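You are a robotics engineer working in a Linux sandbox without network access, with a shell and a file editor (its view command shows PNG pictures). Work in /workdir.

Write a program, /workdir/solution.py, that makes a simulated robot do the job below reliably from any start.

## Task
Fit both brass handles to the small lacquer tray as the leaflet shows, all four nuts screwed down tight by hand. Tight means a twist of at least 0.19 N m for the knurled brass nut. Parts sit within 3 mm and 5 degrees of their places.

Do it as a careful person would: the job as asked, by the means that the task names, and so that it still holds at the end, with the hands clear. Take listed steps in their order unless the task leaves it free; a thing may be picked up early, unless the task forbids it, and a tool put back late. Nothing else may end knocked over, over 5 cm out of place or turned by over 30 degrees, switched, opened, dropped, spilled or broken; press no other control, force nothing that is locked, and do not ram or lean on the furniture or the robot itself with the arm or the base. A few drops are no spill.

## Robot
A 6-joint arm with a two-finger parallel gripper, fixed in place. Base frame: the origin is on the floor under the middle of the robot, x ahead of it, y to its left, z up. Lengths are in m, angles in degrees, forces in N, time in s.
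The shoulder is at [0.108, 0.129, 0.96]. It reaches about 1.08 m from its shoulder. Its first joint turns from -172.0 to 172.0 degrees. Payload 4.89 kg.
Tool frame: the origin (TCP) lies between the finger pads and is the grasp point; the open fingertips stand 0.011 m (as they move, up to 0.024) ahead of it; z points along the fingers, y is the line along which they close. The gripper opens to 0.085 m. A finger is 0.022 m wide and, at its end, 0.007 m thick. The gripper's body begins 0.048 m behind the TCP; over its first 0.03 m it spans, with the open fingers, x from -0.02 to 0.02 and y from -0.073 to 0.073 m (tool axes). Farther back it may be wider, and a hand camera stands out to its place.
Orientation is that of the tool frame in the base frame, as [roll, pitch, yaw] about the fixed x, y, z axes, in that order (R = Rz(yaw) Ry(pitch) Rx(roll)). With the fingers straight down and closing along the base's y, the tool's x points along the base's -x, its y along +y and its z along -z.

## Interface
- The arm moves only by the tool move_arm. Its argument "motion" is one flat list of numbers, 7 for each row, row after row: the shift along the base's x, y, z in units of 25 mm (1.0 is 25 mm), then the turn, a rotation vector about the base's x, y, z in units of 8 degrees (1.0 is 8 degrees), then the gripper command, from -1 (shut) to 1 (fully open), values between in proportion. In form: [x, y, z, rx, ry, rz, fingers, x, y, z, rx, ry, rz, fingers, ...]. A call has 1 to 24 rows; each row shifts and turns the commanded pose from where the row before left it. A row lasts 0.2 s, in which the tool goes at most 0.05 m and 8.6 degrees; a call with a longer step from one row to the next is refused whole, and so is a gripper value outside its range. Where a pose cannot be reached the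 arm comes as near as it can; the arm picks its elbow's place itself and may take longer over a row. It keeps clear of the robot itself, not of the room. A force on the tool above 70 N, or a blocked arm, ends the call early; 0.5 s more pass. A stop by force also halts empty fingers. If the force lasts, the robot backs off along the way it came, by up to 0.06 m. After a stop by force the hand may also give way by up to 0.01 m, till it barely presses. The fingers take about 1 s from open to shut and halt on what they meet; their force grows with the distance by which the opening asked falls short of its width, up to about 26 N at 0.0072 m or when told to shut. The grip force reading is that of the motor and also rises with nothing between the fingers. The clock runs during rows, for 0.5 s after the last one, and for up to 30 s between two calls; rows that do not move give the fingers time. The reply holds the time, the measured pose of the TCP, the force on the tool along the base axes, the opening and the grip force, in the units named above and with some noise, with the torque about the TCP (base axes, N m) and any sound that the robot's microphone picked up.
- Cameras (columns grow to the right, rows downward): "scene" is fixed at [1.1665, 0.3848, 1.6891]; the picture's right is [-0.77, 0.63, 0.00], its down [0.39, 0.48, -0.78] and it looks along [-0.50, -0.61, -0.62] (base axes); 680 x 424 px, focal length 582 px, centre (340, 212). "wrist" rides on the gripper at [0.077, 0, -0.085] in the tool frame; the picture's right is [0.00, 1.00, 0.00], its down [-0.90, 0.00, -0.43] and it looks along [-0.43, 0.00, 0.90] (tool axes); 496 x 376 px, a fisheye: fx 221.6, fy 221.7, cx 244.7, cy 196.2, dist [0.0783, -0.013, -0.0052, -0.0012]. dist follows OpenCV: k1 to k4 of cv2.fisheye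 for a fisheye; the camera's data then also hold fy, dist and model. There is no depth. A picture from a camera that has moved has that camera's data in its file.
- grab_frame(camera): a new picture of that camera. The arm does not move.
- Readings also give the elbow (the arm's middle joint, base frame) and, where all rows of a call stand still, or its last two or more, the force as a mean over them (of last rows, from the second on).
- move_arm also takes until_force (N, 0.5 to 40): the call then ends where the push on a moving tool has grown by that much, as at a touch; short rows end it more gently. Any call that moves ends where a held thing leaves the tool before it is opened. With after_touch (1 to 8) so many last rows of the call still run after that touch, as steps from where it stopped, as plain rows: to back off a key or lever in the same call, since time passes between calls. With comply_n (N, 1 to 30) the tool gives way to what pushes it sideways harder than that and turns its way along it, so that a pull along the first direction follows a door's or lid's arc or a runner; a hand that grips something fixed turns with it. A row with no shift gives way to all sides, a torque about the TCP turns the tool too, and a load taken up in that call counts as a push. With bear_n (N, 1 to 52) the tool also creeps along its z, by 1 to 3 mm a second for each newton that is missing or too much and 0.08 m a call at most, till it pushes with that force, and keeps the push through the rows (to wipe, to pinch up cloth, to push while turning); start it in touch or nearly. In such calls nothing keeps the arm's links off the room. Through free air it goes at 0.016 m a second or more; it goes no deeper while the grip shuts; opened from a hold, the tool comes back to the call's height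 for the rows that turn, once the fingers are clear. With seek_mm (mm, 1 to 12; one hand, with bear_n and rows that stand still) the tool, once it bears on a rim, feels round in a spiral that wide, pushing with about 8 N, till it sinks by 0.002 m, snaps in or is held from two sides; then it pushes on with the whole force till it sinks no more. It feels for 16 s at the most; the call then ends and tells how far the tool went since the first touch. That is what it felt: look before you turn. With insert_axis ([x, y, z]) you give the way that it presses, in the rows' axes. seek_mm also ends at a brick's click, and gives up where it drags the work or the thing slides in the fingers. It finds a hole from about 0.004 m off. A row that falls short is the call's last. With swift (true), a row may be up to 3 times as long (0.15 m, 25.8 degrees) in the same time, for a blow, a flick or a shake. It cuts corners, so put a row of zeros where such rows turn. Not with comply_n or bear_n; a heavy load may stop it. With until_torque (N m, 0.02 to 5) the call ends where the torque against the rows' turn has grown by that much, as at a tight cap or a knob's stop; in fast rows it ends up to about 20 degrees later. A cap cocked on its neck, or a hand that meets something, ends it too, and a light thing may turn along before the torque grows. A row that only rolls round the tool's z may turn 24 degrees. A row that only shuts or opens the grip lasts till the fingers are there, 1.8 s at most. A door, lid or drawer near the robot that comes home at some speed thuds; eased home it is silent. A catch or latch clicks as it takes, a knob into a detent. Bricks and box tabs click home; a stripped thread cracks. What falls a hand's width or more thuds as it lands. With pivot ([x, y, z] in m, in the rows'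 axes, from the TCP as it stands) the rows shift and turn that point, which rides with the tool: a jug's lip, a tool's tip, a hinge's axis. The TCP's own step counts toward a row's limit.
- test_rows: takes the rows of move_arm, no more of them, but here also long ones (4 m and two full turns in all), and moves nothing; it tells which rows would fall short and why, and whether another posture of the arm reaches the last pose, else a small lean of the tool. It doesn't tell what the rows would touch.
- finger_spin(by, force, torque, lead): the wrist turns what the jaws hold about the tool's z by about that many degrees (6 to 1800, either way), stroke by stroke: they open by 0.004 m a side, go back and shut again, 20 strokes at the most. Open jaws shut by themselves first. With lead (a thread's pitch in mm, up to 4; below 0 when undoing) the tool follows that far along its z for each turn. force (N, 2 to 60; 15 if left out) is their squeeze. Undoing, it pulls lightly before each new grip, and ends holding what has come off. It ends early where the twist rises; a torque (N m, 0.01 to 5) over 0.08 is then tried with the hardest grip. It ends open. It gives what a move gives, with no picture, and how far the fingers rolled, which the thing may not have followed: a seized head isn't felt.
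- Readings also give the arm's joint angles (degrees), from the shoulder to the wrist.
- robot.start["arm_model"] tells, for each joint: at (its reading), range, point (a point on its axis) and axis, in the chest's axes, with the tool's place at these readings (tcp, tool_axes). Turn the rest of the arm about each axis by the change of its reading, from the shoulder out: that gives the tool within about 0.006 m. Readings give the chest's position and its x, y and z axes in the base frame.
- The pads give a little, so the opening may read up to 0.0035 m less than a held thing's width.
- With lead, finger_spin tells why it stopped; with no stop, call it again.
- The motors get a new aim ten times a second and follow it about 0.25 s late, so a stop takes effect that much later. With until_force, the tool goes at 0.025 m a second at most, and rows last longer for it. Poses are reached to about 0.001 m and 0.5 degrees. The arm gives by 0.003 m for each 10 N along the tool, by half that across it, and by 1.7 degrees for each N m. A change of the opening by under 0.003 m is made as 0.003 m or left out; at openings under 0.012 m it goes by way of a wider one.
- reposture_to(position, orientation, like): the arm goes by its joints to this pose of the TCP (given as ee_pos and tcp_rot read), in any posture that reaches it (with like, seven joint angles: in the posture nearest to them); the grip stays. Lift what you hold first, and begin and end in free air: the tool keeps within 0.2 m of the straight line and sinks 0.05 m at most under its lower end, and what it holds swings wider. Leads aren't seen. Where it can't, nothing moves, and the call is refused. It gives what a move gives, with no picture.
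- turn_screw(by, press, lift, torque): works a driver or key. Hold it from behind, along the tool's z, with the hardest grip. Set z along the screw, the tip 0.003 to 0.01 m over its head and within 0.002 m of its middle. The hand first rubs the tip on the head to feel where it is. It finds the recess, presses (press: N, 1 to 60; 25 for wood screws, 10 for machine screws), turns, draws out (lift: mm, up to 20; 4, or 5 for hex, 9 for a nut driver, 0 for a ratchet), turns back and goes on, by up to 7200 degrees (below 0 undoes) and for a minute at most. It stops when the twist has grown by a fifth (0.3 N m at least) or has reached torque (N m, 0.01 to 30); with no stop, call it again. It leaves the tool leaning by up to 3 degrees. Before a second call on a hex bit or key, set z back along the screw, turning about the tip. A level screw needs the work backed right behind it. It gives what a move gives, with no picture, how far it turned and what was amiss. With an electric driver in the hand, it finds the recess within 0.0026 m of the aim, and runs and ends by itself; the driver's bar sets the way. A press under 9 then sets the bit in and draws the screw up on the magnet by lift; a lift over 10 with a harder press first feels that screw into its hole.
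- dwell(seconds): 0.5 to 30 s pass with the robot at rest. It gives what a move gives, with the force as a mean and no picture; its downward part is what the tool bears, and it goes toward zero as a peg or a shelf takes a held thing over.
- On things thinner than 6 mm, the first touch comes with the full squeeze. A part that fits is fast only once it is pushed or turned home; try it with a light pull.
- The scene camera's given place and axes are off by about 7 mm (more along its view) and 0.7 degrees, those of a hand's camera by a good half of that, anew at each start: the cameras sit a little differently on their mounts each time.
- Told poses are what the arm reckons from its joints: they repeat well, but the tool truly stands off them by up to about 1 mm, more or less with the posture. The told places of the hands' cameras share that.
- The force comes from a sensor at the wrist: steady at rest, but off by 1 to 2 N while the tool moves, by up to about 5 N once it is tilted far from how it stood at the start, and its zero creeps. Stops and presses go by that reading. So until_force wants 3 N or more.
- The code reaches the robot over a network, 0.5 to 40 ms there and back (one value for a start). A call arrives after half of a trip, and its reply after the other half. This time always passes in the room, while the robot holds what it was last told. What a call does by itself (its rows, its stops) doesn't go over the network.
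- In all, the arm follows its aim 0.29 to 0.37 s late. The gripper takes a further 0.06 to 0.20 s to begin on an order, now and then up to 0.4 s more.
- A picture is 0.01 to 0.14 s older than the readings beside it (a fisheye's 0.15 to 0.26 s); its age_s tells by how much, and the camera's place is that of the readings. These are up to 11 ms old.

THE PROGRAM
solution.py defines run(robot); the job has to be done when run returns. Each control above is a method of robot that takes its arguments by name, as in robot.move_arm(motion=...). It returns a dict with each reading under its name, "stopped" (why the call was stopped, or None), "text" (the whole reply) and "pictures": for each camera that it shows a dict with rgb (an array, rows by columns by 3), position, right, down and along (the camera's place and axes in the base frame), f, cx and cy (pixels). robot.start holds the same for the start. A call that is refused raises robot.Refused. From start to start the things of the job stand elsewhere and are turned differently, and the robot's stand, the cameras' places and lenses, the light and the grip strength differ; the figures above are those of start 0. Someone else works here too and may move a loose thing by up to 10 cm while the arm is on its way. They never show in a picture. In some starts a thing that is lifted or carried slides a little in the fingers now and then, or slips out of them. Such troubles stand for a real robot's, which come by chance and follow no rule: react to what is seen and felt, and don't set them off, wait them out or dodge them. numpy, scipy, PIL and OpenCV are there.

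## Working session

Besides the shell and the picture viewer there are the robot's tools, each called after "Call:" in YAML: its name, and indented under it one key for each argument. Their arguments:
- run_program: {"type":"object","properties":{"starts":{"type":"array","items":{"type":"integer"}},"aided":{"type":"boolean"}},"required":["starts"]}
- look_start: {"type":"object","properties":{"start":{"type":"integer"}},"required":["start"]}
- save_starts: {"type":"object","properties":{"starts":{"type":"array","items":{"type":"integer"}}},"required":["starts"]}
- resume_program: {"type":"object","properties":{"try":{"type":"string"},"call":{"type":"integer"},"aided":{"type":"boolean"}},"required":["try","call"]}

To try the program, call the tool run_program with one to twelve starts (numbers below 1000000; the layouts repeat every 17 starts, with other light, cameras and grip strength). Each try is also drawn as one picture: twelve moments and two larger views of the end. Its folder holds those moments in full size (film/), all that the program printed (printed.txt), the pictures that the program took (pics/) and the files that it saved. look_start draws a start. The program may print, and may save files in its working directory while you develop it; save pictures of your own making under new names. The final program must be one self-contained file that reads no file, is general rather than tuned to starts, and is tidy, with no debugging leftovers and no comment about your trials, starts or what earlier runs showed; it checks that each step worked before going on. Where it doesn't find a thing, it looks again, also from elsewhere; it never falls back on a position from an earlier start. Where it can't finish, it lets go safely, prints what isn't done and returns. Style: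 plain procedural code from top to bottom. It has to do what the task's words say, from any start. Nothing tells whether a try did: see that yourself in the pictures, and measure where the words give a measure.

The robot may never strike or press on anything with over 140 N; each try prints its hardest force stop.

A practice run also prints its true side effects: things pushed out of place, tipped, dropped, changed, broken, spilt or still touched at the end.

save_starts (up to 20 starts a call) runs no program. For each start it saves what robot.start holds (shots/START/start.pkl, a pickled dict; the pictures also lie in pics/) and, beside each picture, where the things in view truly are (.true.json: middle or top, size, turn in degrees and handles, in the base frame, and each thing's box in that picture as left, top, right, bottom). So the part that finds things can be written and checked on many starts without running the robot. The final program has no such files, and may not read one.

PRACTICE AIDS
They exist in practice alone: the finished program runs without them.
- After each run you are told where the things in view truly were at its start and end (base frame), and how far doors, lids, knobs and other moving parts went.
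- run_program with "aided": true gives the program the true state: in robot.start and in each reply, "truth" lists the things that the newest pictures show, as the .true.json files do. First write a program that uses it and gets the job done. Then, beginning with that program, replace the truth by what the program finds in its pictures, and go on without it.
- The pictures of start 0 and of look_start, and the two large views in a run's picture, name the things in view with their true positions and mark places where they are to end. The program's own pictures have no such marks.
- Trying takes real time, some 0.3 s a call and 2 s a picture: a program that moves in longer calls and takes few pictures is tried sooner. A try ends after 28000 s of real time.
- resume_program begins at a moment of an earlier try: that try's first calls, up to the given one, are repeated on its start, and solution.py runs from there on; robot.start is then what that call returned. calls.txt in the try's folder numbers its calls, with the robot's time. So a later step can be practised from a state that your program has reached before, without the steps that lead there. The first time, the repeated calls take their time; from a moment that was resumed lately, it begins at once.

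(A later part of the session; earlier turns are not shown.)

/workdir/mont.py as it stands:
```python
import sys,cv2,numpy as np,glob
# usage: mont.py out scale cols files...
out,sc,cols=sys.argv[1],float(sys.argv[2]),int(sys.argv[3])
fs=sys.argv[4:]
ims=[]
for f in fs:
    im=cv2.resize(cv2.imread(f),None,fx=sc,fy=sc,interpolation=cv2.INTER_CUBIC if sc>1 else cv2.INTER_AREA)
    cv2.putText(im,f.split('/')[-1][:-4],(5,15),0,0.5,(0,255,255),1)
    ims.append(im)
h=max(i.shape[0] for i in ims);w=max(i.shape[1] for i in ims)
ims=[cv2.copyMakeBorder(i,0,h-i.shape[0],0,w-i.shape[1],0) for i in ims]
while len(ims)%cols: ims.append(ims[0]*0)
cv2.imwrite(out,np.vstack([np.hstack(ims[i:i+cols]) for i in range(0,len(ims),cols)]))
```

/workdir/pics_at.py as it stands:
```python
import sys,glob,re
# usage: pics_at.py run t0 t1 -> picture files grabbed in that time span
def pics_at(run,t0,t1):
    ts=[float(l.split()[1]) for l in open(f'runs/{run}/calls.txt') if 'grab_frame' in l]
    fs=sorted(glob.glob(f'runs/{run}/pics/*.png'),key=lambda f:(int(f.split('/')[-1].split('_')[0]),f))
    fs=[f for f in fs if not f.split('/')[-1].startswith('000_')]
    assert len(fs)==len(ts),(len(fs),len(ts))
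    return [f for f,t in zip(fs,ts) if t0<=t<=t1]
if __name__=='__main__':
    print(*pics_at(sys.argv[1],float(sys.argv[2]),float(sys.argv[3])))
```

Call:
run_program:
  starts: [17,20,22,23,25,27,28,33,43,63,41,21]

```text
start 17: the program ran to its end; ended at 1877 s after 1009 calls; force stops 0; side effects: none; picture: runs/026_start17/film.png
truly, at the start (base frame, m): small lacquer tray middle [0.326, -0.442, 0.809], turned -175.0 degrees; brass post middle [0.737, -0.47, 0.788], turned 90.0 degrees; brass post middle [0.737, -0.279, 0.768], turned 5.0 degrees; brass post middle [0.716, -0.389, 0.788], turned 35.0 degrees; brass post middle [0.701, -0.477, 0.788], turned 56.0 degrees; brass handle bar middle [0.655, -0.432, 0.783], turned 180.0 degrees; brass handle bar middle [0.601, -0.432, 0.783], turned 180.0 degrees; knurled brass nut middle [0.801, -0.303, 0.775], turned 25.0 degrees; knurled brass nut middle [0.768, -0.403, 0.78], turned 0.0 degrees; knurled brass nut middle [0.806, -0.471, 0.775], turned -157.0 degrees; knurled brass nut middle [0.768, -0.519, 0.78], turned 0.0 degrees; handle parts board middle [0.685, -0.432, 0.77], turned 180.0 degrees
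truly, at the end (base frame, m): small lacquer tray middle [0.324, -0.442, 0.809], turned -175.0 degrees; brass post middle [0.171, -0.558, 0.82], turned 34.0 degrees; brass post middle [0.478, -0.325, 0.82], turned 27.0 degrees; brass post middle [0.495, -0.53, 0.82], turned -6.0 degrees; brass post middle [0.153, -0.353, 0.82], turned 28.0 degrees; brass handle bar middle [0.486, -0.427, 0.845], turned -175.0 degrees; brass handle bar middle [0.163, -0.457, 0.845], turned -175.0 degrees; knurled brass nut middle [0.153, -0.354, 0.862], turned -42.0 degrees; knurled brass nut middle [0.495, -0.531, 0.862], turned -63.0 degrees; knurled brass nut middle [0.171, -0.559, 0.862], turned 143.0 degrees; knurled brass nut middle [0.478, -0.325, 0.862], turned -61.0 degrees; teaspoon middle [-0.04, -0.64, 0.767], turned 80.0 degrees; right table drawer middle [0.0, -0.46, 0.65], slid to 0.0 (shut 0.0, open 0.33)
truly, parts that move: right table drawer slides from 0 (shut) to 330 (open) mm: 0 at the start, 0 to 0 on the way, 0 at the end; remote mute key slides from 0 (shut) to 2 (open) mm: -0 at the start, -0 to -0 on the way, -0 at the end; remote power key slides from 0 (shut) to 2 (open) mm: -0 at the start, -0 to -0 on the way, -0 at the end; remote louder key slides from 0 (shut) to 2 (open) mm: -0 at the start, -0 to -0 on the way, -0 at the end; remote quieter key slides from 0 (shut) to 2 (open) mm: -0 at the start, -0 to -0 on the way, -0 at the end; remote channel key slides from 0 (shut) to 2 (open) mm: -0 at the start, -0 to -0 on the way, -0 at the end; left table drawer slides from 0 (shut) to 330 (open) mm: 0 at the start, 0 to 0 on the way, 0 at the end
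A nut holds 0.51 N m.
A nut holds 0.49 N m.
A nut holds 0.41 N m.
A nut holds 0.53 N m.
Both handles are fitted and all four nuts are tight.

start 20: the program ran to its end; ended at 1762 s after 937 calls; force stops 0; side effects: none; picture: runs/026_start20/film.png
truly, at the start (base frame, m): small lacquer tray middle [0.215, -0.536, 0.809], turned 179.0 degrees; brass post middle [0.589, -0.418, 0.788], turned -76.0 degrees; brass post middle [0.645, -0.481, 0.788], turned 177.0 degrees; brass post middle [0.674, -0.519, 0.788], turned 139.0 degrees; brass post middle [0.652, -0.661, 0.78], turned -174.0 degrees; brass handle bar middle [0.555, -0.532, 0.783], turned 180.0 degrees; brass handle bar middle [0.501, -0.532, 0.783], turned 180.0 degrees; knurled brass nut middle [0.693, -0.402, 0.775], turned 65.0 degrees; knurled brass nut middle [0.706, -0.455, 0.775], turned 94.0 degrees; knurled brass nut middle [0.668, -0.561, 0.78], turned 0.0 degrees; knurled brass nut middle [0.668, -0.619, 0.78], turned 0.0 degrees; tray leaflet middle [0.26, -0.793, 0.893], turned -178.0 degrees
truly, at the end (base frame, m): small lacquer tray middle [0.215, -0.536, 0.809], turned 178.0 degrees; brass post middle [0.38, -0.437, 0.82], turned -159.0 degrees; brass post middle [0.374, -0.643, 0.82], turned 141.0 degrees; brass post middle [0.055, -0.429, 0.82], turned 106.0 degrees; brass post middle [0.049, -0.634, 0.82], turned 163.0 degrees; brass handle bar middle [0.377, -0.54, 0.845], turned 178.0 degrees; brass handle bar middle [0.052, -0.532, 0.845], turned 178.0 degrees; knurled brass nut middle [0.049, -0.634, 0.862], turned -6.0 degrees; knurled brass nut middle [0.054, -0.428, 0.862], turned 47.0 degrees; knurled brass nut middle [0.375, -0.643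, 0.862], turned -57.0 degrees; knurled brass nut middle [0.38, -0.437, 0.862], turned -68.0 degrees; right table drawer middle [-0.1, -0.56, 0.65], slid to 0.0 (shut 0.0, open 0.33); teaspoon middle [-0.14, -0.74, 0.767], turned 80.0 degrees; tray leaflet middle [0.26, -0.793, 0.893], turned -178.0 degrees
truly, parts that move: right table drawer slides from 0 (shut) to 330 (open) mm: 0 at the start, 0 to 0 on the way, 0 at the end; remote power key slides from 0 (shut) to 2 (open) mm: -0 at the start, -0 to -0 on the way, -0 at the end; remote louder key slides from 0 (shut) to 2 (open) mm: -0 at the start, -0 to -0 on the way, -0 at the end; remote quieter key slides from 0 (shut) to 2 (open) mm: -0 at the start, -0 to -0 on the way, -0 at the end; remote channel key slides from 0 (shut) to 2 (open) mm: -0 at the start, -0 to -0 on the way, -0 at the end; left table drawer slides from 0 (shut) to 330 (open) mm: 0 at the start, 0 to 0 on the way, 0 at the end; remote mute key slides from 0 (shut) to 2 (open) mm: -0 at the start, -0 to -0 on the way, -0 at the end
A nut holds 0.51 N m.
A nut holds 0.36 N m.
A nut holds 0.51 N m.
A nut holds 0.51 N m.
Setback: the arm does not get there
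Both handles are fitted and all four nuts are tight.

start 22: the program ran to its end; ended at 2041 s after 1180 calls; force stops 0; side effects: none; picture: runs/026_start22/film.png
truly, at the start (base frame, m): small lacquer tray middle [0.162, -0.604, 0.809], turned -177.0 degrees; brass post middle [0.569, -0.524, 0.788], turned 73.0 degrees; brass post middle [0.569, -0.455, 0.78], turned -6.0 degrees; brass post middle [0.55, -0.573, 0.788], turned 177.0 degrees; brass post middle [0.586, -0.664, 0.788], turned -132.0 degrees; brass handle bar middle [0.489, -0.586, 0.783], turned 177.0 degrees; brass handle bar middle [0.435, -0.583, 0.783], turned 177.0 degrees; knurled brass nut middle [0.649, -0.463, 0.772], turned -16.0 degrees; knurled brass nut middle [0.603, -0.562, 0.78], turned -3.0 degrees; knurled brass nut middle [0.653, -0.597, 0.772], turned 64.0 degrees; knurled brass nut middle [0.654, -0.682, 0.772], turned 5.0 degrees; handle parts board middle [0.519, -0.587, 0.77], turned 177.0 degrees; tray leaflet middle [0.242, -0.862, 0.893], turned 180.0 degrees
truly, at the end (base frame, m): small lacquer tray middle [0.16, -0.604, 0.809], turned -177.0 degrees; brass post middle [0.002, -0.715, 0.82], turned 34.0 degrees; brass post middle [-0.008, -0.51, 0.82], turned -33.0 degrees; brass post middle [0.327, -0.698, 0.82], turned 150.0 degrees; brass post middle [0.317, -0.493, 0.82], turned -155.0 degrees; brass handle bar middle [0.322, -0.596, 0.845], turned -177.0 degrees; brass handle bar middle [-0.003, -0.613, 0.845], turned -177.0 degrees; knurled brass nut middle [0.002, -0.715, 0.862], turned -65.0 degrees; knurled brass nut middle [0.317, -0.493, 0.862], turned -55.0 degrees; knurled brass nut middle [-0.008, -0.509, 0.862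], turned 14.0 degrees; knurled brass nut middle [0.328, -0.699, 0.862], turned -150.0 degrees; teaspoon middle [-0.19, -0.79, 0.767], turned 80.0 degrees; right table drawer middle [-0.15, -0.61, 0.65], slid to 0.0 (shut 0.0, open 0.33)
truly, parts that move: right table drawer slides from 0 (shut) to 330 (open) mm: 0 at the start, 0 to 0 on the way, 0 at the end; remote power key slides from 0 (shut) to 2 (open) mm: -0 at the start, -0 to -0 on the way, -0 at the end; remote louder key slides from 0 (shut) to 2 (open) mm: -0 at the start, -0 to -0 on the way, -0 at the end; remote quieter key slides from 0 (shut) to 2 (open) mm: -0 at the start, -0 to -0 on the way, -0 at the end; remote channel key slides from 0 (shut) to 2 (open) mm: -0 at the start, -0 to -0 on the way, -0 at the end; left table drawer slides from 0 (shut) to 330 (open) mm: 0 at the start, 0 to 0 on the way, 0 at the end; remote mute key slides from 0 (shut) to 2 (open) mm: -0 at the start, -0 to -0 on the way, -0 at the end
A nut holds 0.36 N m.
Setback: the fingers did not close on the nut
Setback: the tray was not found
A nut holds 0.42 N m.
A nut holds 0.55 N m.
A nut holds 0.34 N m.
Both handles are fitted and all four nuts are tight.

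start 23: the program ran to its end; ended at 1663 s after 880 calls; force stops 0; side effects: none; picture: runs/026_start23/film.png
truly, at the start (base frame, m): small lacquer tray middle [0.189, -0.598, 0.809], turned -1.0 degrees; brass post middle [0.559, -0.531, 0.788], turned 17.0 degrees; brass post middle [0.554, -0.576, 0.788], turned -59.0 degrees; brass post middle [0.563, -0.494, 0.788], turned 46.0 degrees; brass post middle [0.583, -0.662, 0.788], turned -14.0 degrees; brass handle bar middle [0.512, -0.578, 0.783], turned 176.0 degrees; brass handle bar middle [0.458, -0.574, 0.783], turned 176.0 degrees; knurled brass nut middle [0.631, -0.499, 0.78], turned -4.0 degrees; knurled brass nut middle [0.627, -0.557, 0.78], turned -4.0 degrees; knurled brass nut middle [0.648, -0.598, 0.78], turned 2.0 degrees; knurled brass nut middle [0.619, -0.672, 0.78], turned -4.0 degrees; handle parts board middle [0.542, -0.58, 0.77], turned 176.0 degrees
truly, at the end (base frame, m): small lacquer tray middle [0.189, -0.598, 0.809], turned -1.0 degrees; brass post middle [0.024, -0.697, 0.82], turned -24.0 degrees; brass post middle [0.354, -0.498, 0.82], turned -114.0 degrees; brass post middle [0.349, -0.704, 0.82], turned -59.0 degrees; brass handle bar middle [0.352, -0.601, 0.845], turned 178.0 degrees; brass handle bar middle [0.027, -0.593, 0.845], turned 179.0 degrees; knurled brass nut middle [0.349, -0.704, 0.862], turned -55.0 degrees; knurled brass nut middle [0.023, -0.697, 0.862], turned -49.0 degrees; knurled brass nut middle [0.028, -0.491, 0.862], turned -47.0 degrees; knurled brass nut middle [0.354, -0.498, 0.862], turned -44.0 degrees
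truly, parts that move: remote power key slides from 0 (shut) to 2 (open) mm: -0 at the start, -0 to -0 on the way, -0 at the end; remote louder key slides from 0 (shut) to 2 (open) mm: -0 at the start, -0 to -0 on the way, -0 at the end; remote quieter key slides from 0 (shut) to 2 (open) mm: -0 at the start, -0 to -0 on the way, -0 at the end; left table drawer slides from 0 (shut) to 330 (open) mm: 0 at the start, 0 to 0 on the way, 0 at the end; remote channel key slides from 0 (shut) to 2 (open) mm: -0 at the start, -0 to -0 on the way, -0 at the end; remote mute key slides from 0 (shut) to 2 (open) mm: -0 at the start, -0 to -0 on the way, -0 at the end
A nut holds 0.33 N m.
A nut holds 0.22 N m.
A nut holds 0.33 N m.
A nut holds 0.33 N m.
Both handles are fitted and all four nuts are tight.

start 25: the program ran to its end; ended at 2360 s after 1595 calls; force stops 0; side effects: none; picture: runs/026_start25/film.png
truly, at the start (base frame, m): small lacquer tray middle [0.256, -0.508, 0.809], turned -179.0 degrees; brass post middle [0.671, -0.418, 0.788], turned 120.0 degrees; brass post middle [0.647, -0.539, 0.788], turned -10.0 degrees; brass post middle [0.642, -0.373, 0.788], turned 6.0 degrees; brass post middle [0.642, -0.491, 0.788], turned -141.0 degrees; brass handle bar middle [0.605, -0.482, 0.783], turned -180.0 degrees; brass handle bar middle [0.551, -0.482, 0.783], turned -180.0 degrees; knurled brass nut middle [0.756, -0.371, 0.775], turned -126.0 degrees; knurled brass nut middle [0.712, -0.461, 0.78], turned 106.0 degrees; knurled brass nut middle [0.729, -0.528, 0.78], turned 85.0 degrees; knurled brass nut middle [0.762, -0.616, 0.772], turned 86.0 degrees
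truly, at the end (base frame, m): small lacquer tray middle [0.256, -0.508, 0.809], turned -179.0 degrees; brass post middle [0.416, -0.402, 0.82], turned 80.0 degrees; brass post middle [0.095, -0.614, 0.82], turned -66.0 degrees; brass post middle [0.42, -0.608, 0.82], turned -67.0 degrees; brass post middle [0.09, -0.409, 0.82], turned -21.0 degrees; brass handle bar middle [0.418, -0.504, 0.845], turned -179.0 degrees; brass handle bar middle [0.093, -0.512, 0.845], turned -179.0 degrees; knurled brass nut middle [0.908, -0.351, 0.773], turned -67.0 degrees; knurled brass nut middle [0.416, -0.402, 0.862], turned 51.0 degrees; knurled brass nut middle [0.421, -0.608, 0.862], turned 25.0 degrees; knurled brass nut middle [0.095, -0.615, 0.862], turned -159.0 degrees; tray leaflet middle [0.267, -0.746, 0.893], turned -180.0 degrees; teaspoon middle [-0.09, -0.69, 0.767], turned 80.0 degrees; mug middle [-0.21, -0.7, 0.807], turned 150.0 degrees; milk jug middle [-0.08, -0.89, 0.81], turned -180.0 degrees; tumbler middle [0.07, -0.92, 0.806], turned 180.0 degrees
truly, parts that move: remote power key slides from 0 (shut) to 2 (open) mm: -0 at the start, -0 to -0 on the way, -0 at the end; remote louder key slides from 0 (shut) to 2 (open) mm: -0 at the start, -0 to -0 on the way, -0 at the end; remote quieter key slides from 0 (shut) to 2 (open) mm: -0 at the start, -0 to -0 on the way, -0 at the end; remote channel key slides from 0 (shut) to 2 (open) mm: -0 at the start, -0 to -0 on the way, -0 at the end; left table drawer slides from 0 (shut) to 330 (open) mm: 0 at the start, 0 to 0 on the way, 0 at the end; remote mute key slides from 0 (shut) to 2 (open) mm: -0 at the start, -0 to -0 on the way, -0 at the end
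Setback: the post slipped out of the fingers
Setback: the post slipped out of the fingers
A nut holds 0.28 N m.
A nut holds 0.34 N m.
A nut holds 0.35 N m.
Setback: the nut slipped out of the fingers
Setback: no loose nut is in sight
Setback: no loose nut is in sight
Setback: no loose nut is in sight
Setback: no loose nut is in sight
Setback: no loose nut is in sight
Not done: the near right nut

start 27: the program ran to its end; ended at 2320 s after 1213 calls; force stops 0; side effects: none; picture: runs/026_start27/film.png
truly, at the start (base frame, m): small lacquer tray middle [0.261, -0.445, 0.809], turned -172.0 degrees; brass post middle [0.646, -0.5, 0.788], turned 71.0 degrees; brass post middle [0.613, -0.403, 0.788], turned 0.0 degrees; brass post middle [0.593, -0.509, 0.788], turned 50.0 degrees; brass post middle [0.649, -0.304, 0.78], turned 68.0 degrees; brass handle bar middle [0.555, -0.432, 0.783], turned 180.0 degrees; brass handle bar middle [0.501, -0.432, 0.783], turned 180.0 degrees; knurled brass nut middle [0.65, -0.372, 0.78], turned 80.0 degrees; knurled brass nut middle [0.734, -0.39, 0.773], turned 157.0 degrees; knurled brass nut middle [0.597, -0.465, 0.78], turned 34.0 degrees; knurled brass nut middle [0.656, -0.592, 0.772], turned -158.0 degrees; handle parts board middle [0.585, -0.432, 0.77], turned -180.0 degrees; tray leaflet middle [0.25, -0.705, 0.893], turned 180.0 degrees; television remote middle [0.58, -0.669, 0.772], turned 90.0 degrees; left table drawer middle [0.6, -0.46, 0.65], slid to 0.0 (shut 0.0, open 0.33); sponge middle [0.7, -0.65, 0.776]
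truly, at the end (base frame, m): small lacquer tray middle [0.261, -0.443, 0.809], turned -172.0 degrees; brass post middle [0.085, -0.364, 0.82], turned 31.0 degrees; brass post middle [0.408, -0.318, 0.82], turned -28.0 degrees; brass post middle [0.437, -0.521, 0.82], turned 58.0 degrees; brass post middle [0.114, -0.569, 0.82], turned 31.0 degrees; brass handle bar middle [0.101, -0.467, 0.845], turned -172.0 degrees; brass handle bar middle [0.423, -0.419, 0.845], turned -172.0 degrees; knurled brass nut middle [0.085, -0.365, 0.862], turned 29.0 degrees; knurled brass nut middle [0.408, -0.317, 0.862], turned -122.0 degrees; knurled brass nut middle [0.115, -0.568, 0.862], turned -22.0 degrees; knurled brass nut middle [0.438, -0.521, 0.862], turned 147.0 degrees; tray leaflet middle [0.25, -0.705, 0.893], turned 180.0 degrees; teaspoon middle [-0.14, -0.64, 0.767], turned 80.0 degrees
truly, parts that move: left table drawer slides from 0 (shut) to 330 (open) mm: 0 at the start, 0 to 0 on the way, 0 at the end; remote power key slides from 0 (shut) to 2 (open) mm: -0 at the start, -0 to -0 on the way, -0 at the end; remote louder key slides from 0 (shut) to 2 (open) mm: -0 at the start, -0 to -0 on the way, -0 at the end; remote quieter key slides from 0 (shut) to 2 (open) mm: -0 at the start, -0 to -0 on the way, -0 at the end; remote channel key slides from 0 (shut) to 2 (open) mm: -0 at the start, -0 to -0 on the way, -0 at the end; remote mute key slides from 0 (shut) to 2 (open) mm: -0 at the start, -0 to -0 on the way, -0 at the end; right table drawer slides from 0 (shut) to 330 (open) mm: 0 at the start, 0 to 0 on the way, 0 at the end
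Setback: the post slipped out of the fingers
A nut holds 0.44 N m.
A nut holds 0.43 N m.
A nut holds 0.41 N m.
A nut holds 0.31 N m.
Both handles are fitted and all four nuts are tight.

start 28: the program ran to its end; ended at 1756 s after 919 calls; force stops 0; side effects: none; picture: runs/026_start28/film.png
truly, at the start (base frame, m): small lacquer tray middle [0.278, -0.489, 0.809], turned 179.0 degrees; brass post middle [0.664, -0.506, 0.788], turned 169.0 degrees; brass post middle [0.68, -0.451, 0.788], turned 5.0 degrees; brass post middle [0.702, -0.624, 0.768], turned 5.0 degrees; brass post middle [0.69, -0.566, 0.788], turned 5.0 degrees; brass handle bar middle [0.624, -0.484, 0.783], turned -175.0 degrees; brass handle bar middle [0.571, -0.489, 0.783], turned -175.0 degrees; knurled brass nut middle [0.744, -0.366, 0.78], turned 65.0 degrees; knurled brass nut middle [0.694, -0.403, 0.78], turned 49.0 degrees; knurled brass nut middle [0.739, -0.504, 0.78], turned 5.0 degrees; knurled brass nut middle [0.744, -0.561, 0.78], turned 5.0 degrees; tray leaflet middle [0.281, -0.733, 0.893], turned 178.0 degrees
truly, at the end (base frame, m): small lacquer tray middle [0.278, -0.488, 0.809], turned 179.0 degrees; brass post middle [0.118, -0.382, 0.82], turned 88.0 degrees; brass post middle [0.113, -0.588, 0.82], turned -44.0 degrees; brass post middle [0.444, -0.389, 0.82], turned 111.0 degrees; brass post middle [0.438, -0.595, 0.82], turned -24.0 degrees; brass handle bar middle [0.441, -0.491, 0.845], turned 178.0 degrees; brass handle bar middle [0.116, -0.485, 0.845], turned 179.0 degrees; knurled brass nut middle [0.439, -0.595, 0.862], turned 1.0 degrees; knurled brass nut middle [0.443, -0.389, 0.862], turned -15.0 degrees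; knurled brass nut middle [0.113, -0.588, 0.862], turned -48.0 degrees; knurled brass nut middle [0.117, -0.382, 0.862], turned -52.0 degrees; tray leaflet middle [0.281, -0.733, 0.893], turned 178.0 degrees
truly, parts that move: right table drawer slides from 0 (shut) to 330 (open) mm: 0 at the start, 0 to 0 on the way, 0 at the end; remote power key slides from 0 (shut) to 2 (open) mm: -0 at the start, -0 to -0 on the way, -0 at the end; remote louder key slides from 0 (shut) to 2 (open) mm: -0 at the start, -0 to -0 on the way, -0 at the end; remote quieter key slides from 0 (shut) to 2 (open) mm: -0 at the start, -0 to -0 on the way, -0 at the end; remote channel key slides from 0 (shut) to 2 (open) mm: -0 at the start, -0 to -0 on the way, -0 at the end; left table drawer slides from 0 (shut) to 330 (open) mm: 0 at the start, 0 to 0 on the way, 0 at the end; remote mute key slides from 0 (shut) to 2 (open) mm: -0 at the start, -0 to -0 on the way, -0 at the end
A nut holds 0.36 N m.
A nut holds 0.43 N m.
A nut holds 0.47 N m.
A nut holds 0.40 N m.
Both handles are fitted and all four nuts are tight.

start 33: the program ran to its end; ended at 1811 s after 1048 calls; force stops 0; side effects: none; picture: runs/026_start33/film.png
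truly, at the start (base frame, m): small lacquer tray middle [0.298, -0.536, 0.809], turned -172.0 degrees; brass post middle [0.774, -0.66, 0.78], turned 116.0 degrees; brass post middle [0.72, -0.597, 0.788], turned -109.0 degrees; brass post middle [0.803, -0.511, 0.78], turned -33.0 degrees; brass post middle [0.696, -0.645, 0.788], turned -56.0 degrees; brass handle bar middle [0.655, -0.532, 0.783], turned 180.0 degrees; brass handle bar middle [0.601, -0.532, 0.783], turned 180.0 degrees; knurled brass nut middle [0.696, -0.428, 0.78], turned 103.0 degrees; knurled brass nut middle [0.76, -0.511, 0.78], turned -28.0 degrees; knurled brass nut middle [0.768, -0.561, 0.78], turned 0.0 degrees; knurled brass nut middle [0.768, -0.619, 0.78], turned 0.0 degrees; teaspoon middle [-0.04, -0.74, 0.767], turned 80.0 degrees; right table drawer middle [0.0, -0.56, 0.65], slid to 0.0 (shut 0.0, open 0.33); tray leaflet middle [0.362, -0.806, 0.893], turned -178.0 degrees; mug middle [-0.16, -0.75, 0.807], turned 150.0 degrees
truly, at the end (base frame, m): small lacquer tray middle [0.298, -0.535, 0.809], turned -172.0 degrees; brass post middle [0.152, -0.661, 0.82], turned -13.0 degrees; brass post middle [0.474, -0.613, 0.82], turned -134.0 degrees; brass post middle [0.122, -0.457, 0.82], turned -69.0 degrees; brass post middle [0.444, -0.41, 0.82], turned -129.0 degrees; brass handle bar middle [0.458, -0.512, 0.845], turned -172.0 degrees; brass handle bar middle [0.137, -0.559, 0.845], turned -172.0 degrees; knurled brass nut middle [0.444, -0.41, 0.862], turned 48.0 degrees; knurled brass nut middle [0.151, -0.66, 0.862], turned -82.0 degrees; knurled brass nut middle [0.122, -0.457, 0.862], turned -42.0 degrees; knurled brass nut middle [0.474, -0.614, 0.862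], turned -148.0 degrees; teaspoon middle [-0.04, -0.74, 0.767], turned 80.0 degrees; right table drawer middle [0.0, -0.56, 0.65], slid to 0.0 (shut 0.0, open 0.33)
truly, parts that move: right table drawer slides from 0 (shut) to 330 (open) mm: 0 at the start, 0 to 0 on the way, 0 at the end; remote power key slides from 0 (shut) to 2 (open) mm: -0 at the start, -0 to -0 on the way, -0 at the end; remote louder key slides from 0 (shut) to 2 (open) mm: -0 at the start, -0 to -0 on the way, -0 at the end; remote channel key slides from 0 (shut) to 2 (open) mm: -0 at the start, -0 to -0 on the way, -0 at the end; remote quieter key slides from 0 (shut) to 2 (open) mm: -0 at the start, -0 to -0 on the way, -0 at the end; left table drawer slides from 0 (shut) to 330 (open) mm: 0 at the start, 0 to 0 on the way, 0 at the end; remote mute key slides from 0 (shut) to 2 (open) mm: -0 at the start, -0 to -0 on the way, -0 at the end
A nut holds 0.38 N m.
A nut holds 0.38 N m.
A nut holds 0.40 N m.
A nut holds 0.34 N m.
Both handles are fitted and all four nuts are tight.

start 43: the program ran to its end; ended at 1886 s after 1005 calls; force stops 0; side effects: none; picture: runs/026_start43/film.png
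truly, at the start (base frame, m): small lacquer tray middle [0.35, -0.467, 0.809], turned -178.0 degrees; brass post middle [0.82, -0.509, 0.768], turned -90.0 degrees; brass post middle [0.769, -0.305, 0.78], turned -65.0 degrees; brass post middle [0.714, -0.303, 0.78], turned 91.0 degrees; brass post middle [0.69, -0.545, 0.788], turned 155.0 degrees; brass handle bar middle [0.655, -0.432, 0.783], turned 180.0 degrees; brass handle bar middle [0.601, -0.432, 0.783], turned 180.0 degrees; knurled brass nut middle [0.768, -0.345, 0.78], turned 0.0 degrees; knurled brass nut middle [0.712, -0.383, 0.78], turned -168.0 degrees; knurled brass nut middle [0.772, -0.442, 0.78], turned -90.0 degrees; knurled brass nut middle [0.821, -0.562, 0.772], turned 131.0 degrees
truly, at the end (base frame, m): small lacquer tray middle [0.348, -0.465, 0.809], turned -178.0 degrees; brass post middle [0.514, -0.562, 0.82], turned -110.0 degrees; brass post middle [0.189, -0.575, 0.82], turned -110.0 degrees; brass post middle [0.181, -0.369, 0.82], turned 25.0 degrees; brass post middle [0.507, -0.356, 0.82], turned 93.0 degrees; brass handle bar middle [0.186, -0.472, 0.845], turned -178.0 degrees; brass handle bar middle [0.511, -0.46, 0.845], turned -178.0 degrees; knurled brass nut middle [0.507, -0.356, 0.862], turned -66.0 degrees; knurled brass nut middle [0.189, -0.575, 0.862], turned 130.0 degrees; knurled brass nut middle [0.515, -0.562, 0.862], turned -155.0 degrees; knurled brass nut middle [0.181, -0.369, 0.862], turned -10.0 degrees; teaspoon middle [-0.04, -0.64, 0.767], turned 80.0 degrees; right table drawer middle [0.0, -0.46, 0.65], slid to 0.0 (shut 0.0, open 0.33)
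truly, parts that move: left table drawer slides from 0 (shut) to 330 (open) mm: 0 at the start, 0 to 0 on the way, 0 at the end; remote power key slides from 0 (shut) to 2 (open) mm: -0 at the start, -0 to -0 on the way, -0 at the end; remote louder key slides from 0 (shut) to 2 (open) mm: -0 at the start, -0 to -0 on the way, -0 at the end; remote quieter key slides from 0 (shut) to 2 (open) mm: -0 at the start, -0 to -0 on the way, -0 at the end; remote channel key slides from 0 (shut) to 2 (open) mm: -0 at the start, -0 to -0 on the way, -0 at the end; remote mute key slides from 0 (shut) to 2 (open) mm: -0 at the start, -0 to -0 on the way, -0 at the end; right table drawer slides from 0 (shut) to 330 (open) mm: 0 at the start, 0 to 0 on the way, 0 at the end
A nut holds 0.54 N m.
A nut holds 0.57 N m.
A nut holds 0.49 N m.
A nut holds 0.39 N m.
Both handles are fitted and all four nuts are tight.

start 63: the program ran to its end; ended at 2047 s after 1139 calls; force stops 0; side effects: none; picture: runs/026_start63/film.png
truly, at the start (base frame, m): small lacquer tray middle [0.109, -0.513, 0.809], turned -178.0 degrees; brass post middle [0.528, -0.374, 0.788], turned 40.0 degrees; brass post middle [0.367, -0.503, 0.78], turned 54.0 degrees; brass post middle [0.368, -0.462, 0.78], turned 171.0 degrees; brass post middle [0.492, -0.584, 0.788], turned 18.0 degrees; brass handle bar middle [0.455, -0.482, 0.783], turned 180.0 degrees; brass handle bar middle [0.401, -0.482, 0.783], turned 180.0 degrees; knurled brass nut middle [0.576, -0.351, 0.775], turned 140.0 degrees; knurled brass nut middle [0.607, -0.462, 0.775], turned -86.0 degrees; knurled brass nut middle [0.568, -0.511, 0.78], turned 0.0 degrees; knurled brass nut middle [0.559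, -0.595, 0.78], turned -170.0 degrees; handle parts board middle [0.485, -0.482, 0.77], turned 180.0 degrees; remote power key middle [0.472, -0.65, 0.784], slid to -0.0 (shut 0.0, open 0.002); left table drawer middle [0.5, -0.51, 0.65], slid to 0.0 (shut 0.0, open 0.33); remote louder key middle [0.47, -0.684, 0.784], slid to -0.0 (shut 0.0, open 0.002)
truly, at the end (base frame, m): small lacquer tray middle [0.11, -0.512, 0.809], turned -178.0 degrees; brass post middle [-0.051, -0.62, 0.82], turned 99.0 degrees; brass post middle [0.269, -0.405, 0.82], turned -52.0 degrees; brass handle bar middle [0.272, -0.507, 0.845], turned -179.0 degrees; brass handle bar middle [-0.053, -0.516, 0.845], turned -179.0 degrees; knurled brass nut middle [-0.056, -0.414, 0.862], turned 74.0 degrees; knurled brass nut middle [-0.05, -0.62, 0.862], turned -123.0 degrees; knurled brass nut middle [0.27, -0.405, 0.862], turned 148.0 degrees; teaspoon middle [-0.24, -0.69, 0.767], turned 80.0 degrees
truly, parts that move: remote power key slides from 0 (shut) to 2 (open) mm: -0 at the start, -0 to -0 on the way, -0 at the end; left table drawer slides from 0 (shut) to 330 (open) mm: 0 at the start, 0 to 0 on the way, 0 at the end; remote louder key slides from 0 (shut) to 2 (open) mm: -0 at the start, -0 to -0 on the way, -0 at the end; remote quieter key slides from 0 (shut) to 2 (open) mm: -0 at the start, -0 to -0 on the way, -0 at the end; remote mute key slides from 0 (shut) to 2 (open) mm: -0 at the start, -0 to -0 on the way, -0 at the end; remote channel key slides from 0 (shut) to 2 (open) mm: -0 at the start, -0 to -0 on the way, -0 at the end; spray trigger turns from 0 (shut) to 20 (open) degrees: -0 at the start, -0 to -0 on the way, -0 at the end; right table drawer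 slides from 0 (shut) to 330 (open) mm: 0 at the start, 0 to 0 on the way, 0 at the end
Setback: the post slipped out of the fingers
A nut holds 0.31 N m.
A nut holds 0.47 N m.
A nut holds 0.42 N m.
A nut holds 0.40 N m.
Both handles are fitted and all four nuts are tight.

start 41: the program ran to its end; ended at 2015 s after 1063 calls; force stops 0; side effects: none; picture: runs/026_start41/film.png
truly, at the start (base frame, m): small lacquer tray middle [0.196, -0.485, 0.809], turned 178.0 degrees; brass post middle [0.565, -0.329, 0.768], turned 4.0 degrees; brass post middle [0.555, -0.626, 0.768], turned -166.0 degrees; brass post middle [0.416, -0.45, 0.78], turned 147.0 degrees; brass post middle [0.54, -0.483, 0.788], turned 118.0 degrees; brass handle bar middle [0.505, -0.482, 0.783], turned 180.0 degrees; brass handle bar middle [0.451, -0.482, 0.783], turned 180.0 degrees; knurled brass nut middle [0.618, -0.395, 0.78], turned 0.0 degrees; knurled brass nut middle [0.641, -0.449, 0.78], turned 173.0 degrees; knurled brass nut middle [0.634, -0.524, 0.78], turned 25.0 degrees; knurled brass nut middle [0.618, -0.569, 0.78], turned 0.0 degrees; handle parts board middle [0.535, -0.482, 0.77], turned 180.0 degrees
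truly, at the end (base frame, m): small lacquer tray middle [0.195, -0.483, 0.809], turned 178.0 degrees; brass post middle [0.354, -0.592, 0.82], turned -159.0 degrees; brass post middle [0.361, -0.386, 0.82], turned 111.0 degrees; brass post middle [0.029, -0.581, 0.82], turned 83.0 degrees; brass handle bar middle [0.033, -0.479, 0.845], turned 178.0 degrees; brass handle bar middle [0.358, -0.489, 0.845], turned 178.0 degrees; knurled brass nut middle [0.355, -0.592, 0.862], turned -56.0 degrees; knurled brass nut middle [0.362, -0.386, 0.862], turned 111.0 degrees; knurled brass nut middle [0.036, -0.375, 0.862], turned -31.0 degrees; knurled brass nut middle [0.029, -0.581, 0.862], turned -36.0 degrees; tray leaflet middle [0.181, -0.738, 0.893], turned -177.0 degrees
truly, parts that move: left table drawer slides from 0 (shut) to 330 (open) mm: 0 at the start, 0 to 0 on the way, 0 at the end; remote power key slides from 0 (shut) to 2 (open) mm: -0 at the start, -0 to -0 on the way, -0 at the end; remote louder key slides from 0 (shut) to 2 (open) mm: -0 at the start, -0 to -0 on the way, -0 at the end; remote quieter key slides from 0 (shut) to 2 (open) mm: -0 at the start, -0 to -0 on the way, -0 at the end; remote channel key slides from 0 (shut) to 2 (open) mm: -0 at the start, -0 to -0 on the way, -0 at the end; remote mute key slides from 0 (shut) to 2 (open) mm: -0 at the start, -0 to -0 on the way, -0 at the end
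A nut holds 0.52 N m.
A nut holds 0.36 N m.
A nut holds 0.33 N m.
A nut holds 0.34 N m.
Both handles are fitted and all four nuts are tight.

start 21: the program ran to its end; ended at 2438 s after 1327 calls; force stops 0; side effects: none; picture: runs/026_start21/film.png
truly, at the start (base frame, m): small lacquer tray middle [0.256, -0.456, 0.809], turned 178.0 degrees; brass post middle [0.64, -0.353, 0.788], turned 164.0 degrees; brass post middle [0.607, -0.464, 0.788], turned 103.0 degrees; brass post middle [0.466, -0.499, 0.78], turned -71.0 degrees; brass post middle [0.621, -0.428, 0.788], turned -23.0 degrees; brass handle bar middle [0.567, -0.425, 0.783], turned -178.0 degrees; brass handle bar middle [0.513, -0.426, 0.783], turned -178.0 degrees; knurled brass nut middle [0.743, -0.334, 0.772], turned 117.0 degrees; knurled brass nut middle [0.679, -0.393, 0.78], turned 2.0 degrees; knurled brass nut middle [0.701, -0.441, 0.78], turned -56.0 degrees; knurled brass nut middle [0.698, -0.495, 0.78], turned 77.0 degrees; teaspoon middle [-0.14, -0.64, 0.767], turned 80.0 degrees; tray leaflet middle [0.232, -0.711, 0.893], turned -179.0 degrees; mug middle [-0.26, -0.65, 0.807], turned 150.0 degrees; right table drawer middle [-0.1, -0.46, 0.65], slid to 0.0 (shut 0.0, open 0.33); milk jug middle [-0.13, -0.84, 0.81], turned -180.0 degrees
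truly, at the end (base frame, m): small lacquer tray middle [0.255, -0.455, 0.809], turned 178.0 degrees; brass post middle [0.42, -0.357, 0.82], turned 111.0 degrees; brass post middle [0.096, -0.347, 0.82], turned 39.0 degrees; brass post middle [0.414, -0.562, 0.82], turned -114.0 degrees; brass post middle [0.089, -0.553, 0.82], turned -50.0 degrees; brass handle bar middle [0.418, -0.459, 0.845], turned 178.0 degrees; brass handle bar middle [0.092, -0.451, 0.845], turned 179.0 degrees; knurled brass nut middle [0.421, -0.357, 0.862], turned -69.0 degrees; knurled brass nut middle [0.089, -0.553, 0.862], turned -68.0 degrees; knurled brass nut middle [0.095, -0.347, 0.862], turned 7.0 degrees; knurled brass nut middle [0.415, -0.563, 0.862], turned 21.0 degrees; tray leaflet middle [0.232, -0.711, 0.893], turned -179.0 degrees
truly, parts that move: right table drawer slides from 0 (shut) to 330 (open) mm: 0 at the start, 0 to 0 on the way, 0 at the end; left table drawer slides from 0 (shut) to 330 (open) mm: 0 at the start, 0 to 0 on the way, 0 at the end; remote power key slides from 0 (shut) to 2 (open) mm: -0 at the start, -0 to -0 on the way, -0 at the end; remote louder key slides from 0 (shut) to 2 (open) mm: -0 at the start, -0 to -0 on the way, -0 at the end; remote quieter key slides from 0 (shut) to 2 (open) mm: -0 at the start, -0 to -0 on the way, -0 at the end; remote channel key slides from 0 (shut) to 2 (open) mm: -0 at the start, -0 to -0 on the way, -0 at the end; remote mute key slides from 0 (shut) to 2 (open) mm: -0 at the start, -0 to -0 on the way, -0 at the end; spray trigger turns from 0 (shut) to 20 (open) degrees: -0 at the start, -0 to -0 on the way, -0 at the end
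Setback: the bar slipped out of the fingers
A nut holds 0.42 N m.
A nut holds 0.44 N m.
A nut holds 0.39 N m.
Setback: the nut slipped out of the fingers
A nut holds 0.40 N m.
Both handles are fitted and all four nuts are tight.
```

```bash
cd /workdir; cp solution.py backup_026.py; awk '/STEP the near right nut/,0' runs/026_start25/trace.txt | cut -c1-130 | head -30; echo; grep -B8 -A22 "SETBACK the fingers" runs/026_start22/trace.txt | grep -v stroke | cut -c1-170; for s in 25 27 63 21; do grep -B3 -A1 "SETBACK.*slipped" runs/026_start$s/trace.txt | grep -v "rim\|chose"| cut -c1-110; done
```

```text
1818.8 STEP the near right nut
1818.8   chose 91.0105 0 crowding 0.0
1818.8   chose 46.0105 0 crowding 0.0
1827.3 look nut [ 0.7521 -0.3701  0.7711] [-0.05 -0.01  1.  ] 0.6223 moved [ 0.0003  0.0005 -0.0011]
1827.3   chose 147.4696 0 crowding 0.0
1848.0   touched 0.0057 [ 0.8 -1.1  0. ]
1851.2   grip [ 0.0001 -0.0005  0.009 ] 0.0257 20.8 [ 1.8 -0.6  0. ]
1853.2 SETBACK the nut slipped out of the fingers
1856.7   rim 0.0 -0.02 [-0.0004  0.0004  0.1316] 56
1897.1   chose 91.1421 0 crowding 0.0
1944.4 SETBACK no loose nut is in sight
1959.1   rim 0.0 -0.02 [-0.0001  0.0001  0.0098] 56
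1998.5   chose 91.1519 0 crowding 0.0
2045.5 SETBACK no loose nut is in sight
2059.4   rim 0.0 -0.02 [ 0.0003  0.0002 -0.0053] 56
2098.5   chose 91.1467 0 crowding 0.0
2144.0 SETBACK no loose nut is in sight
2158.0   rim 0.0 -0.02 [-0.0002 -0.0002 -0.0054] 56
2196.8   chose 91.1412 0 crowding 0.0
2245.2 SETBACK no loose nut is in sight
2258.9   rim 0.0 -0.02 [ 0.0002  0.0001 -0.0012] 56
2298.0   chose 91.14 0 crowding 0.0
2346.8 SETBACK no loose nut is in sight

917.1 STEP the far left nut
917.1   chose 93.001 0 crowding 0.0
917.1   chose 318.001 0 crowding 0.0
924.7 look nut [ 0.6539 -0.6816  0.7717] [-0.04 -0.03  1.  ] 0.8008 moved [0.0001 0.0002 0.0004]
924.7   chose 124.8517 0 crowding 0.0
950.9   grip [ 0.0001 -0.0002 -0.0003] 0.0 26.3 [ 0.2 -0.5  1.7]
952.3 SETBACK the fingers did not close on the nut
955.1   rim 0.0 -0.02 [0. 0. 0.] 0
960.7 spotted [ 0.1625 -0.6038  3.001 ] [ 0.1613 -0.6841  3.1469 -0.     -0.0004  0.0249 -0.1669  0.0058  0.0028] 25
998.6 tray [ 0.1658 -0.6815  5.1009  0.0025 -0.0074  0.0065 -0.0178  0.0131 -0.0322] 27
1007.9 spotted [ 0.135 -0.605  3.   ] [ 0.1615 -0.6084  3.2813  0.      0.001  -0.0031 -0.0139  0.0057  0.0022] 37
1046.0 tray [ 0.1625 -0.6044  3.0288  0.0013 -0.0017 -0.0034 -0.0115  0.0021  0.0038] 119
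1054.3 spotted [ 0.1625 -0.6038  3.001 ] [ 0.1546 -0.6035  3.3091  0.      0.0011 -0.0037 -0.0032  0.0019  0.0009] 42
1092.5 tray [ 0.1635 -0.6044  3.1933  0.0014 -0.0012 -0.0031 -0.0095  0.0035  0.001 ] 93
1101.3 spotted [ 0.125 -0.605  3.   ] [ 0.1578 -0.6633  3.2099  0.     -0.0006  0.0152 -0.1264  0.0026  0.0014] 25
1139.5 tray [ 0.1631 -0.6688 -8.4691  0.0212 -0.01    0.006  -0.032  -0.0905  0.1817] 14
1139.5 SETBACK the tray was not found
1145.8   rim 0.0 -0.02 [-0.0011 -0.0016  0.2254] 28
1182.2 found nut [ 0.7196 -0.703   0.7706] [-0.    0.01  1.  ] 0.752
1182.2 found nut [ 0.6493 -0.461   0.7706] [-0.    0.01  1.  ] 0.6908
1182.2 found nut [ 0.6532 -0.5939  0.7707] [-0.01 -0.02  1.  ] 0.7254
1182.2   chose 93.2264 0 crowding 0.0
1182.2   chose 318.2264 15 crowding 0.0
1210.1 look nut [ 0.7217 -0.7045  0.771 ] [-0.03  0.03  1.  ] 0.7603 moved [ 0.0021 -0.0016  0.0004]
1210.1   chose 483.6433 -15 crowding 0.0
1215.5   detour
1245.5   grip [-0.0005 -0.0001 -0.0002] 0.0252 33.6 [0.3 0.  1.9]
1251.0   rim 0.0 -0.02 [ 0.0003 -0.0002 -0.0419] 28
1251.0   chose 3.1846 -15 crowding 0.0
409.3 look post [ 0.642  -0.492   0.7904] [-0. -0.  1.] 0.5024 moved [0.0003 0.0003 0.0003]
431.8   grip [-0.0003  0.0005  0.0005] 0.0175 21.0 [ 0.1 -0.5  0. ]
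433.3 SETBACK the post slipped out of the fingers
--
546.2 look post [ 0.2278 -0.5113  0.775 ] [-1.   -0.01 -0.  ] 0.8596 moved [ 0.0012 -0.001  -0.0002]
569.1   grip [0.     0.0002 0.0001] 0.0168 20.9 [ 0.6 -0.1  1. ]
570.8 SETBACK the post slipped out of the fingers
--
1848.0   touched 0.0057 [ 0.8 -1.1  0. ]
1851.2   grip [ 0.0001 -0.0005  0.009 ] 0.0257 20.8 [ 1.8 -0.6  0. ]
1853.2 SETBACK the nut slipped out of the fingers
78.0 look post [ 0.6453 -0.4995  0.7907] [0.   0.02 1.  ] 0.5823 moved [-0.0001 -0.0002  0.0023]
110.0   grip [-0.0002 -0.0004  0.0002] 0.0173 29.3 [0.  0.1 0.2]
111.5 SETBACK the post slipped out of the fingers
76.6 look post [ 0.5288 -0.3738  0.7904] [-0.01 -0.01  1.  ] 0.4733 moved [ 0.0011 -0.0012  0.0045]
94.5   grip [-0.0001 -0.0001 -0.0005] 0.018 35.7 [-0.4 -0.5  0.4]
95.9 SETBACK the post slipped out of the fingers
610.6 look bar [ 0.5107 -0.4257  0.783 ] [-0.03  1.    0.  ] 1.3833 moved [-0.002  0.002  0.   ]
637.3   grip [-0.     -0.0001  0.0009] 0.0181 29.1 [ 0.2 -0.6  1.3]
638.6 SETBACK the bar slipped out of the fingers
--
1796.4 look nut [ 0.2235 -0.4555  0.7775] [0. 0. 1.] 0.8697 moved [-0.0009 -0.0006 -0.0001]
1804.9   circle [-0.0004 -0.0008  0.0045] 0.7899
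1824.8   grip [ 0.0002 -0.0005 -0.0005] 0.0252 29.3 [-0.8  0.4 -0.7]
1826.3 SETBACK the nut slipped out of the fingers
```

View /workdir/runs/026_start25/film/11_2360s.png

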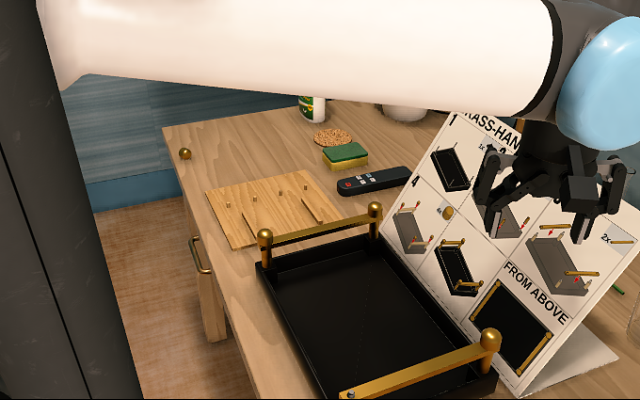

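```bash
cd /workdir && python3 mont.py t.png 1 3 $(python3 pics_at.py 026_start22 953 962) $(python3 pics_at.py 026_start22 1140 1146) $(python3 pics_at.py 026_start22 1010 1030 | cut -d' ' -f1-2); grep "rim 0.0 -0.02" runs/026_start22/trace.txt | awk '{printf "%s:%s ", $1,$NF}'
```

```text
107.3:56 205.8:56 327.0:56 434.2:56 695.3:56 955.1:0 1145.8:28 1251.0:28 1523.9:28 1579.1:28 1820.1:29 1868.0:28 
```

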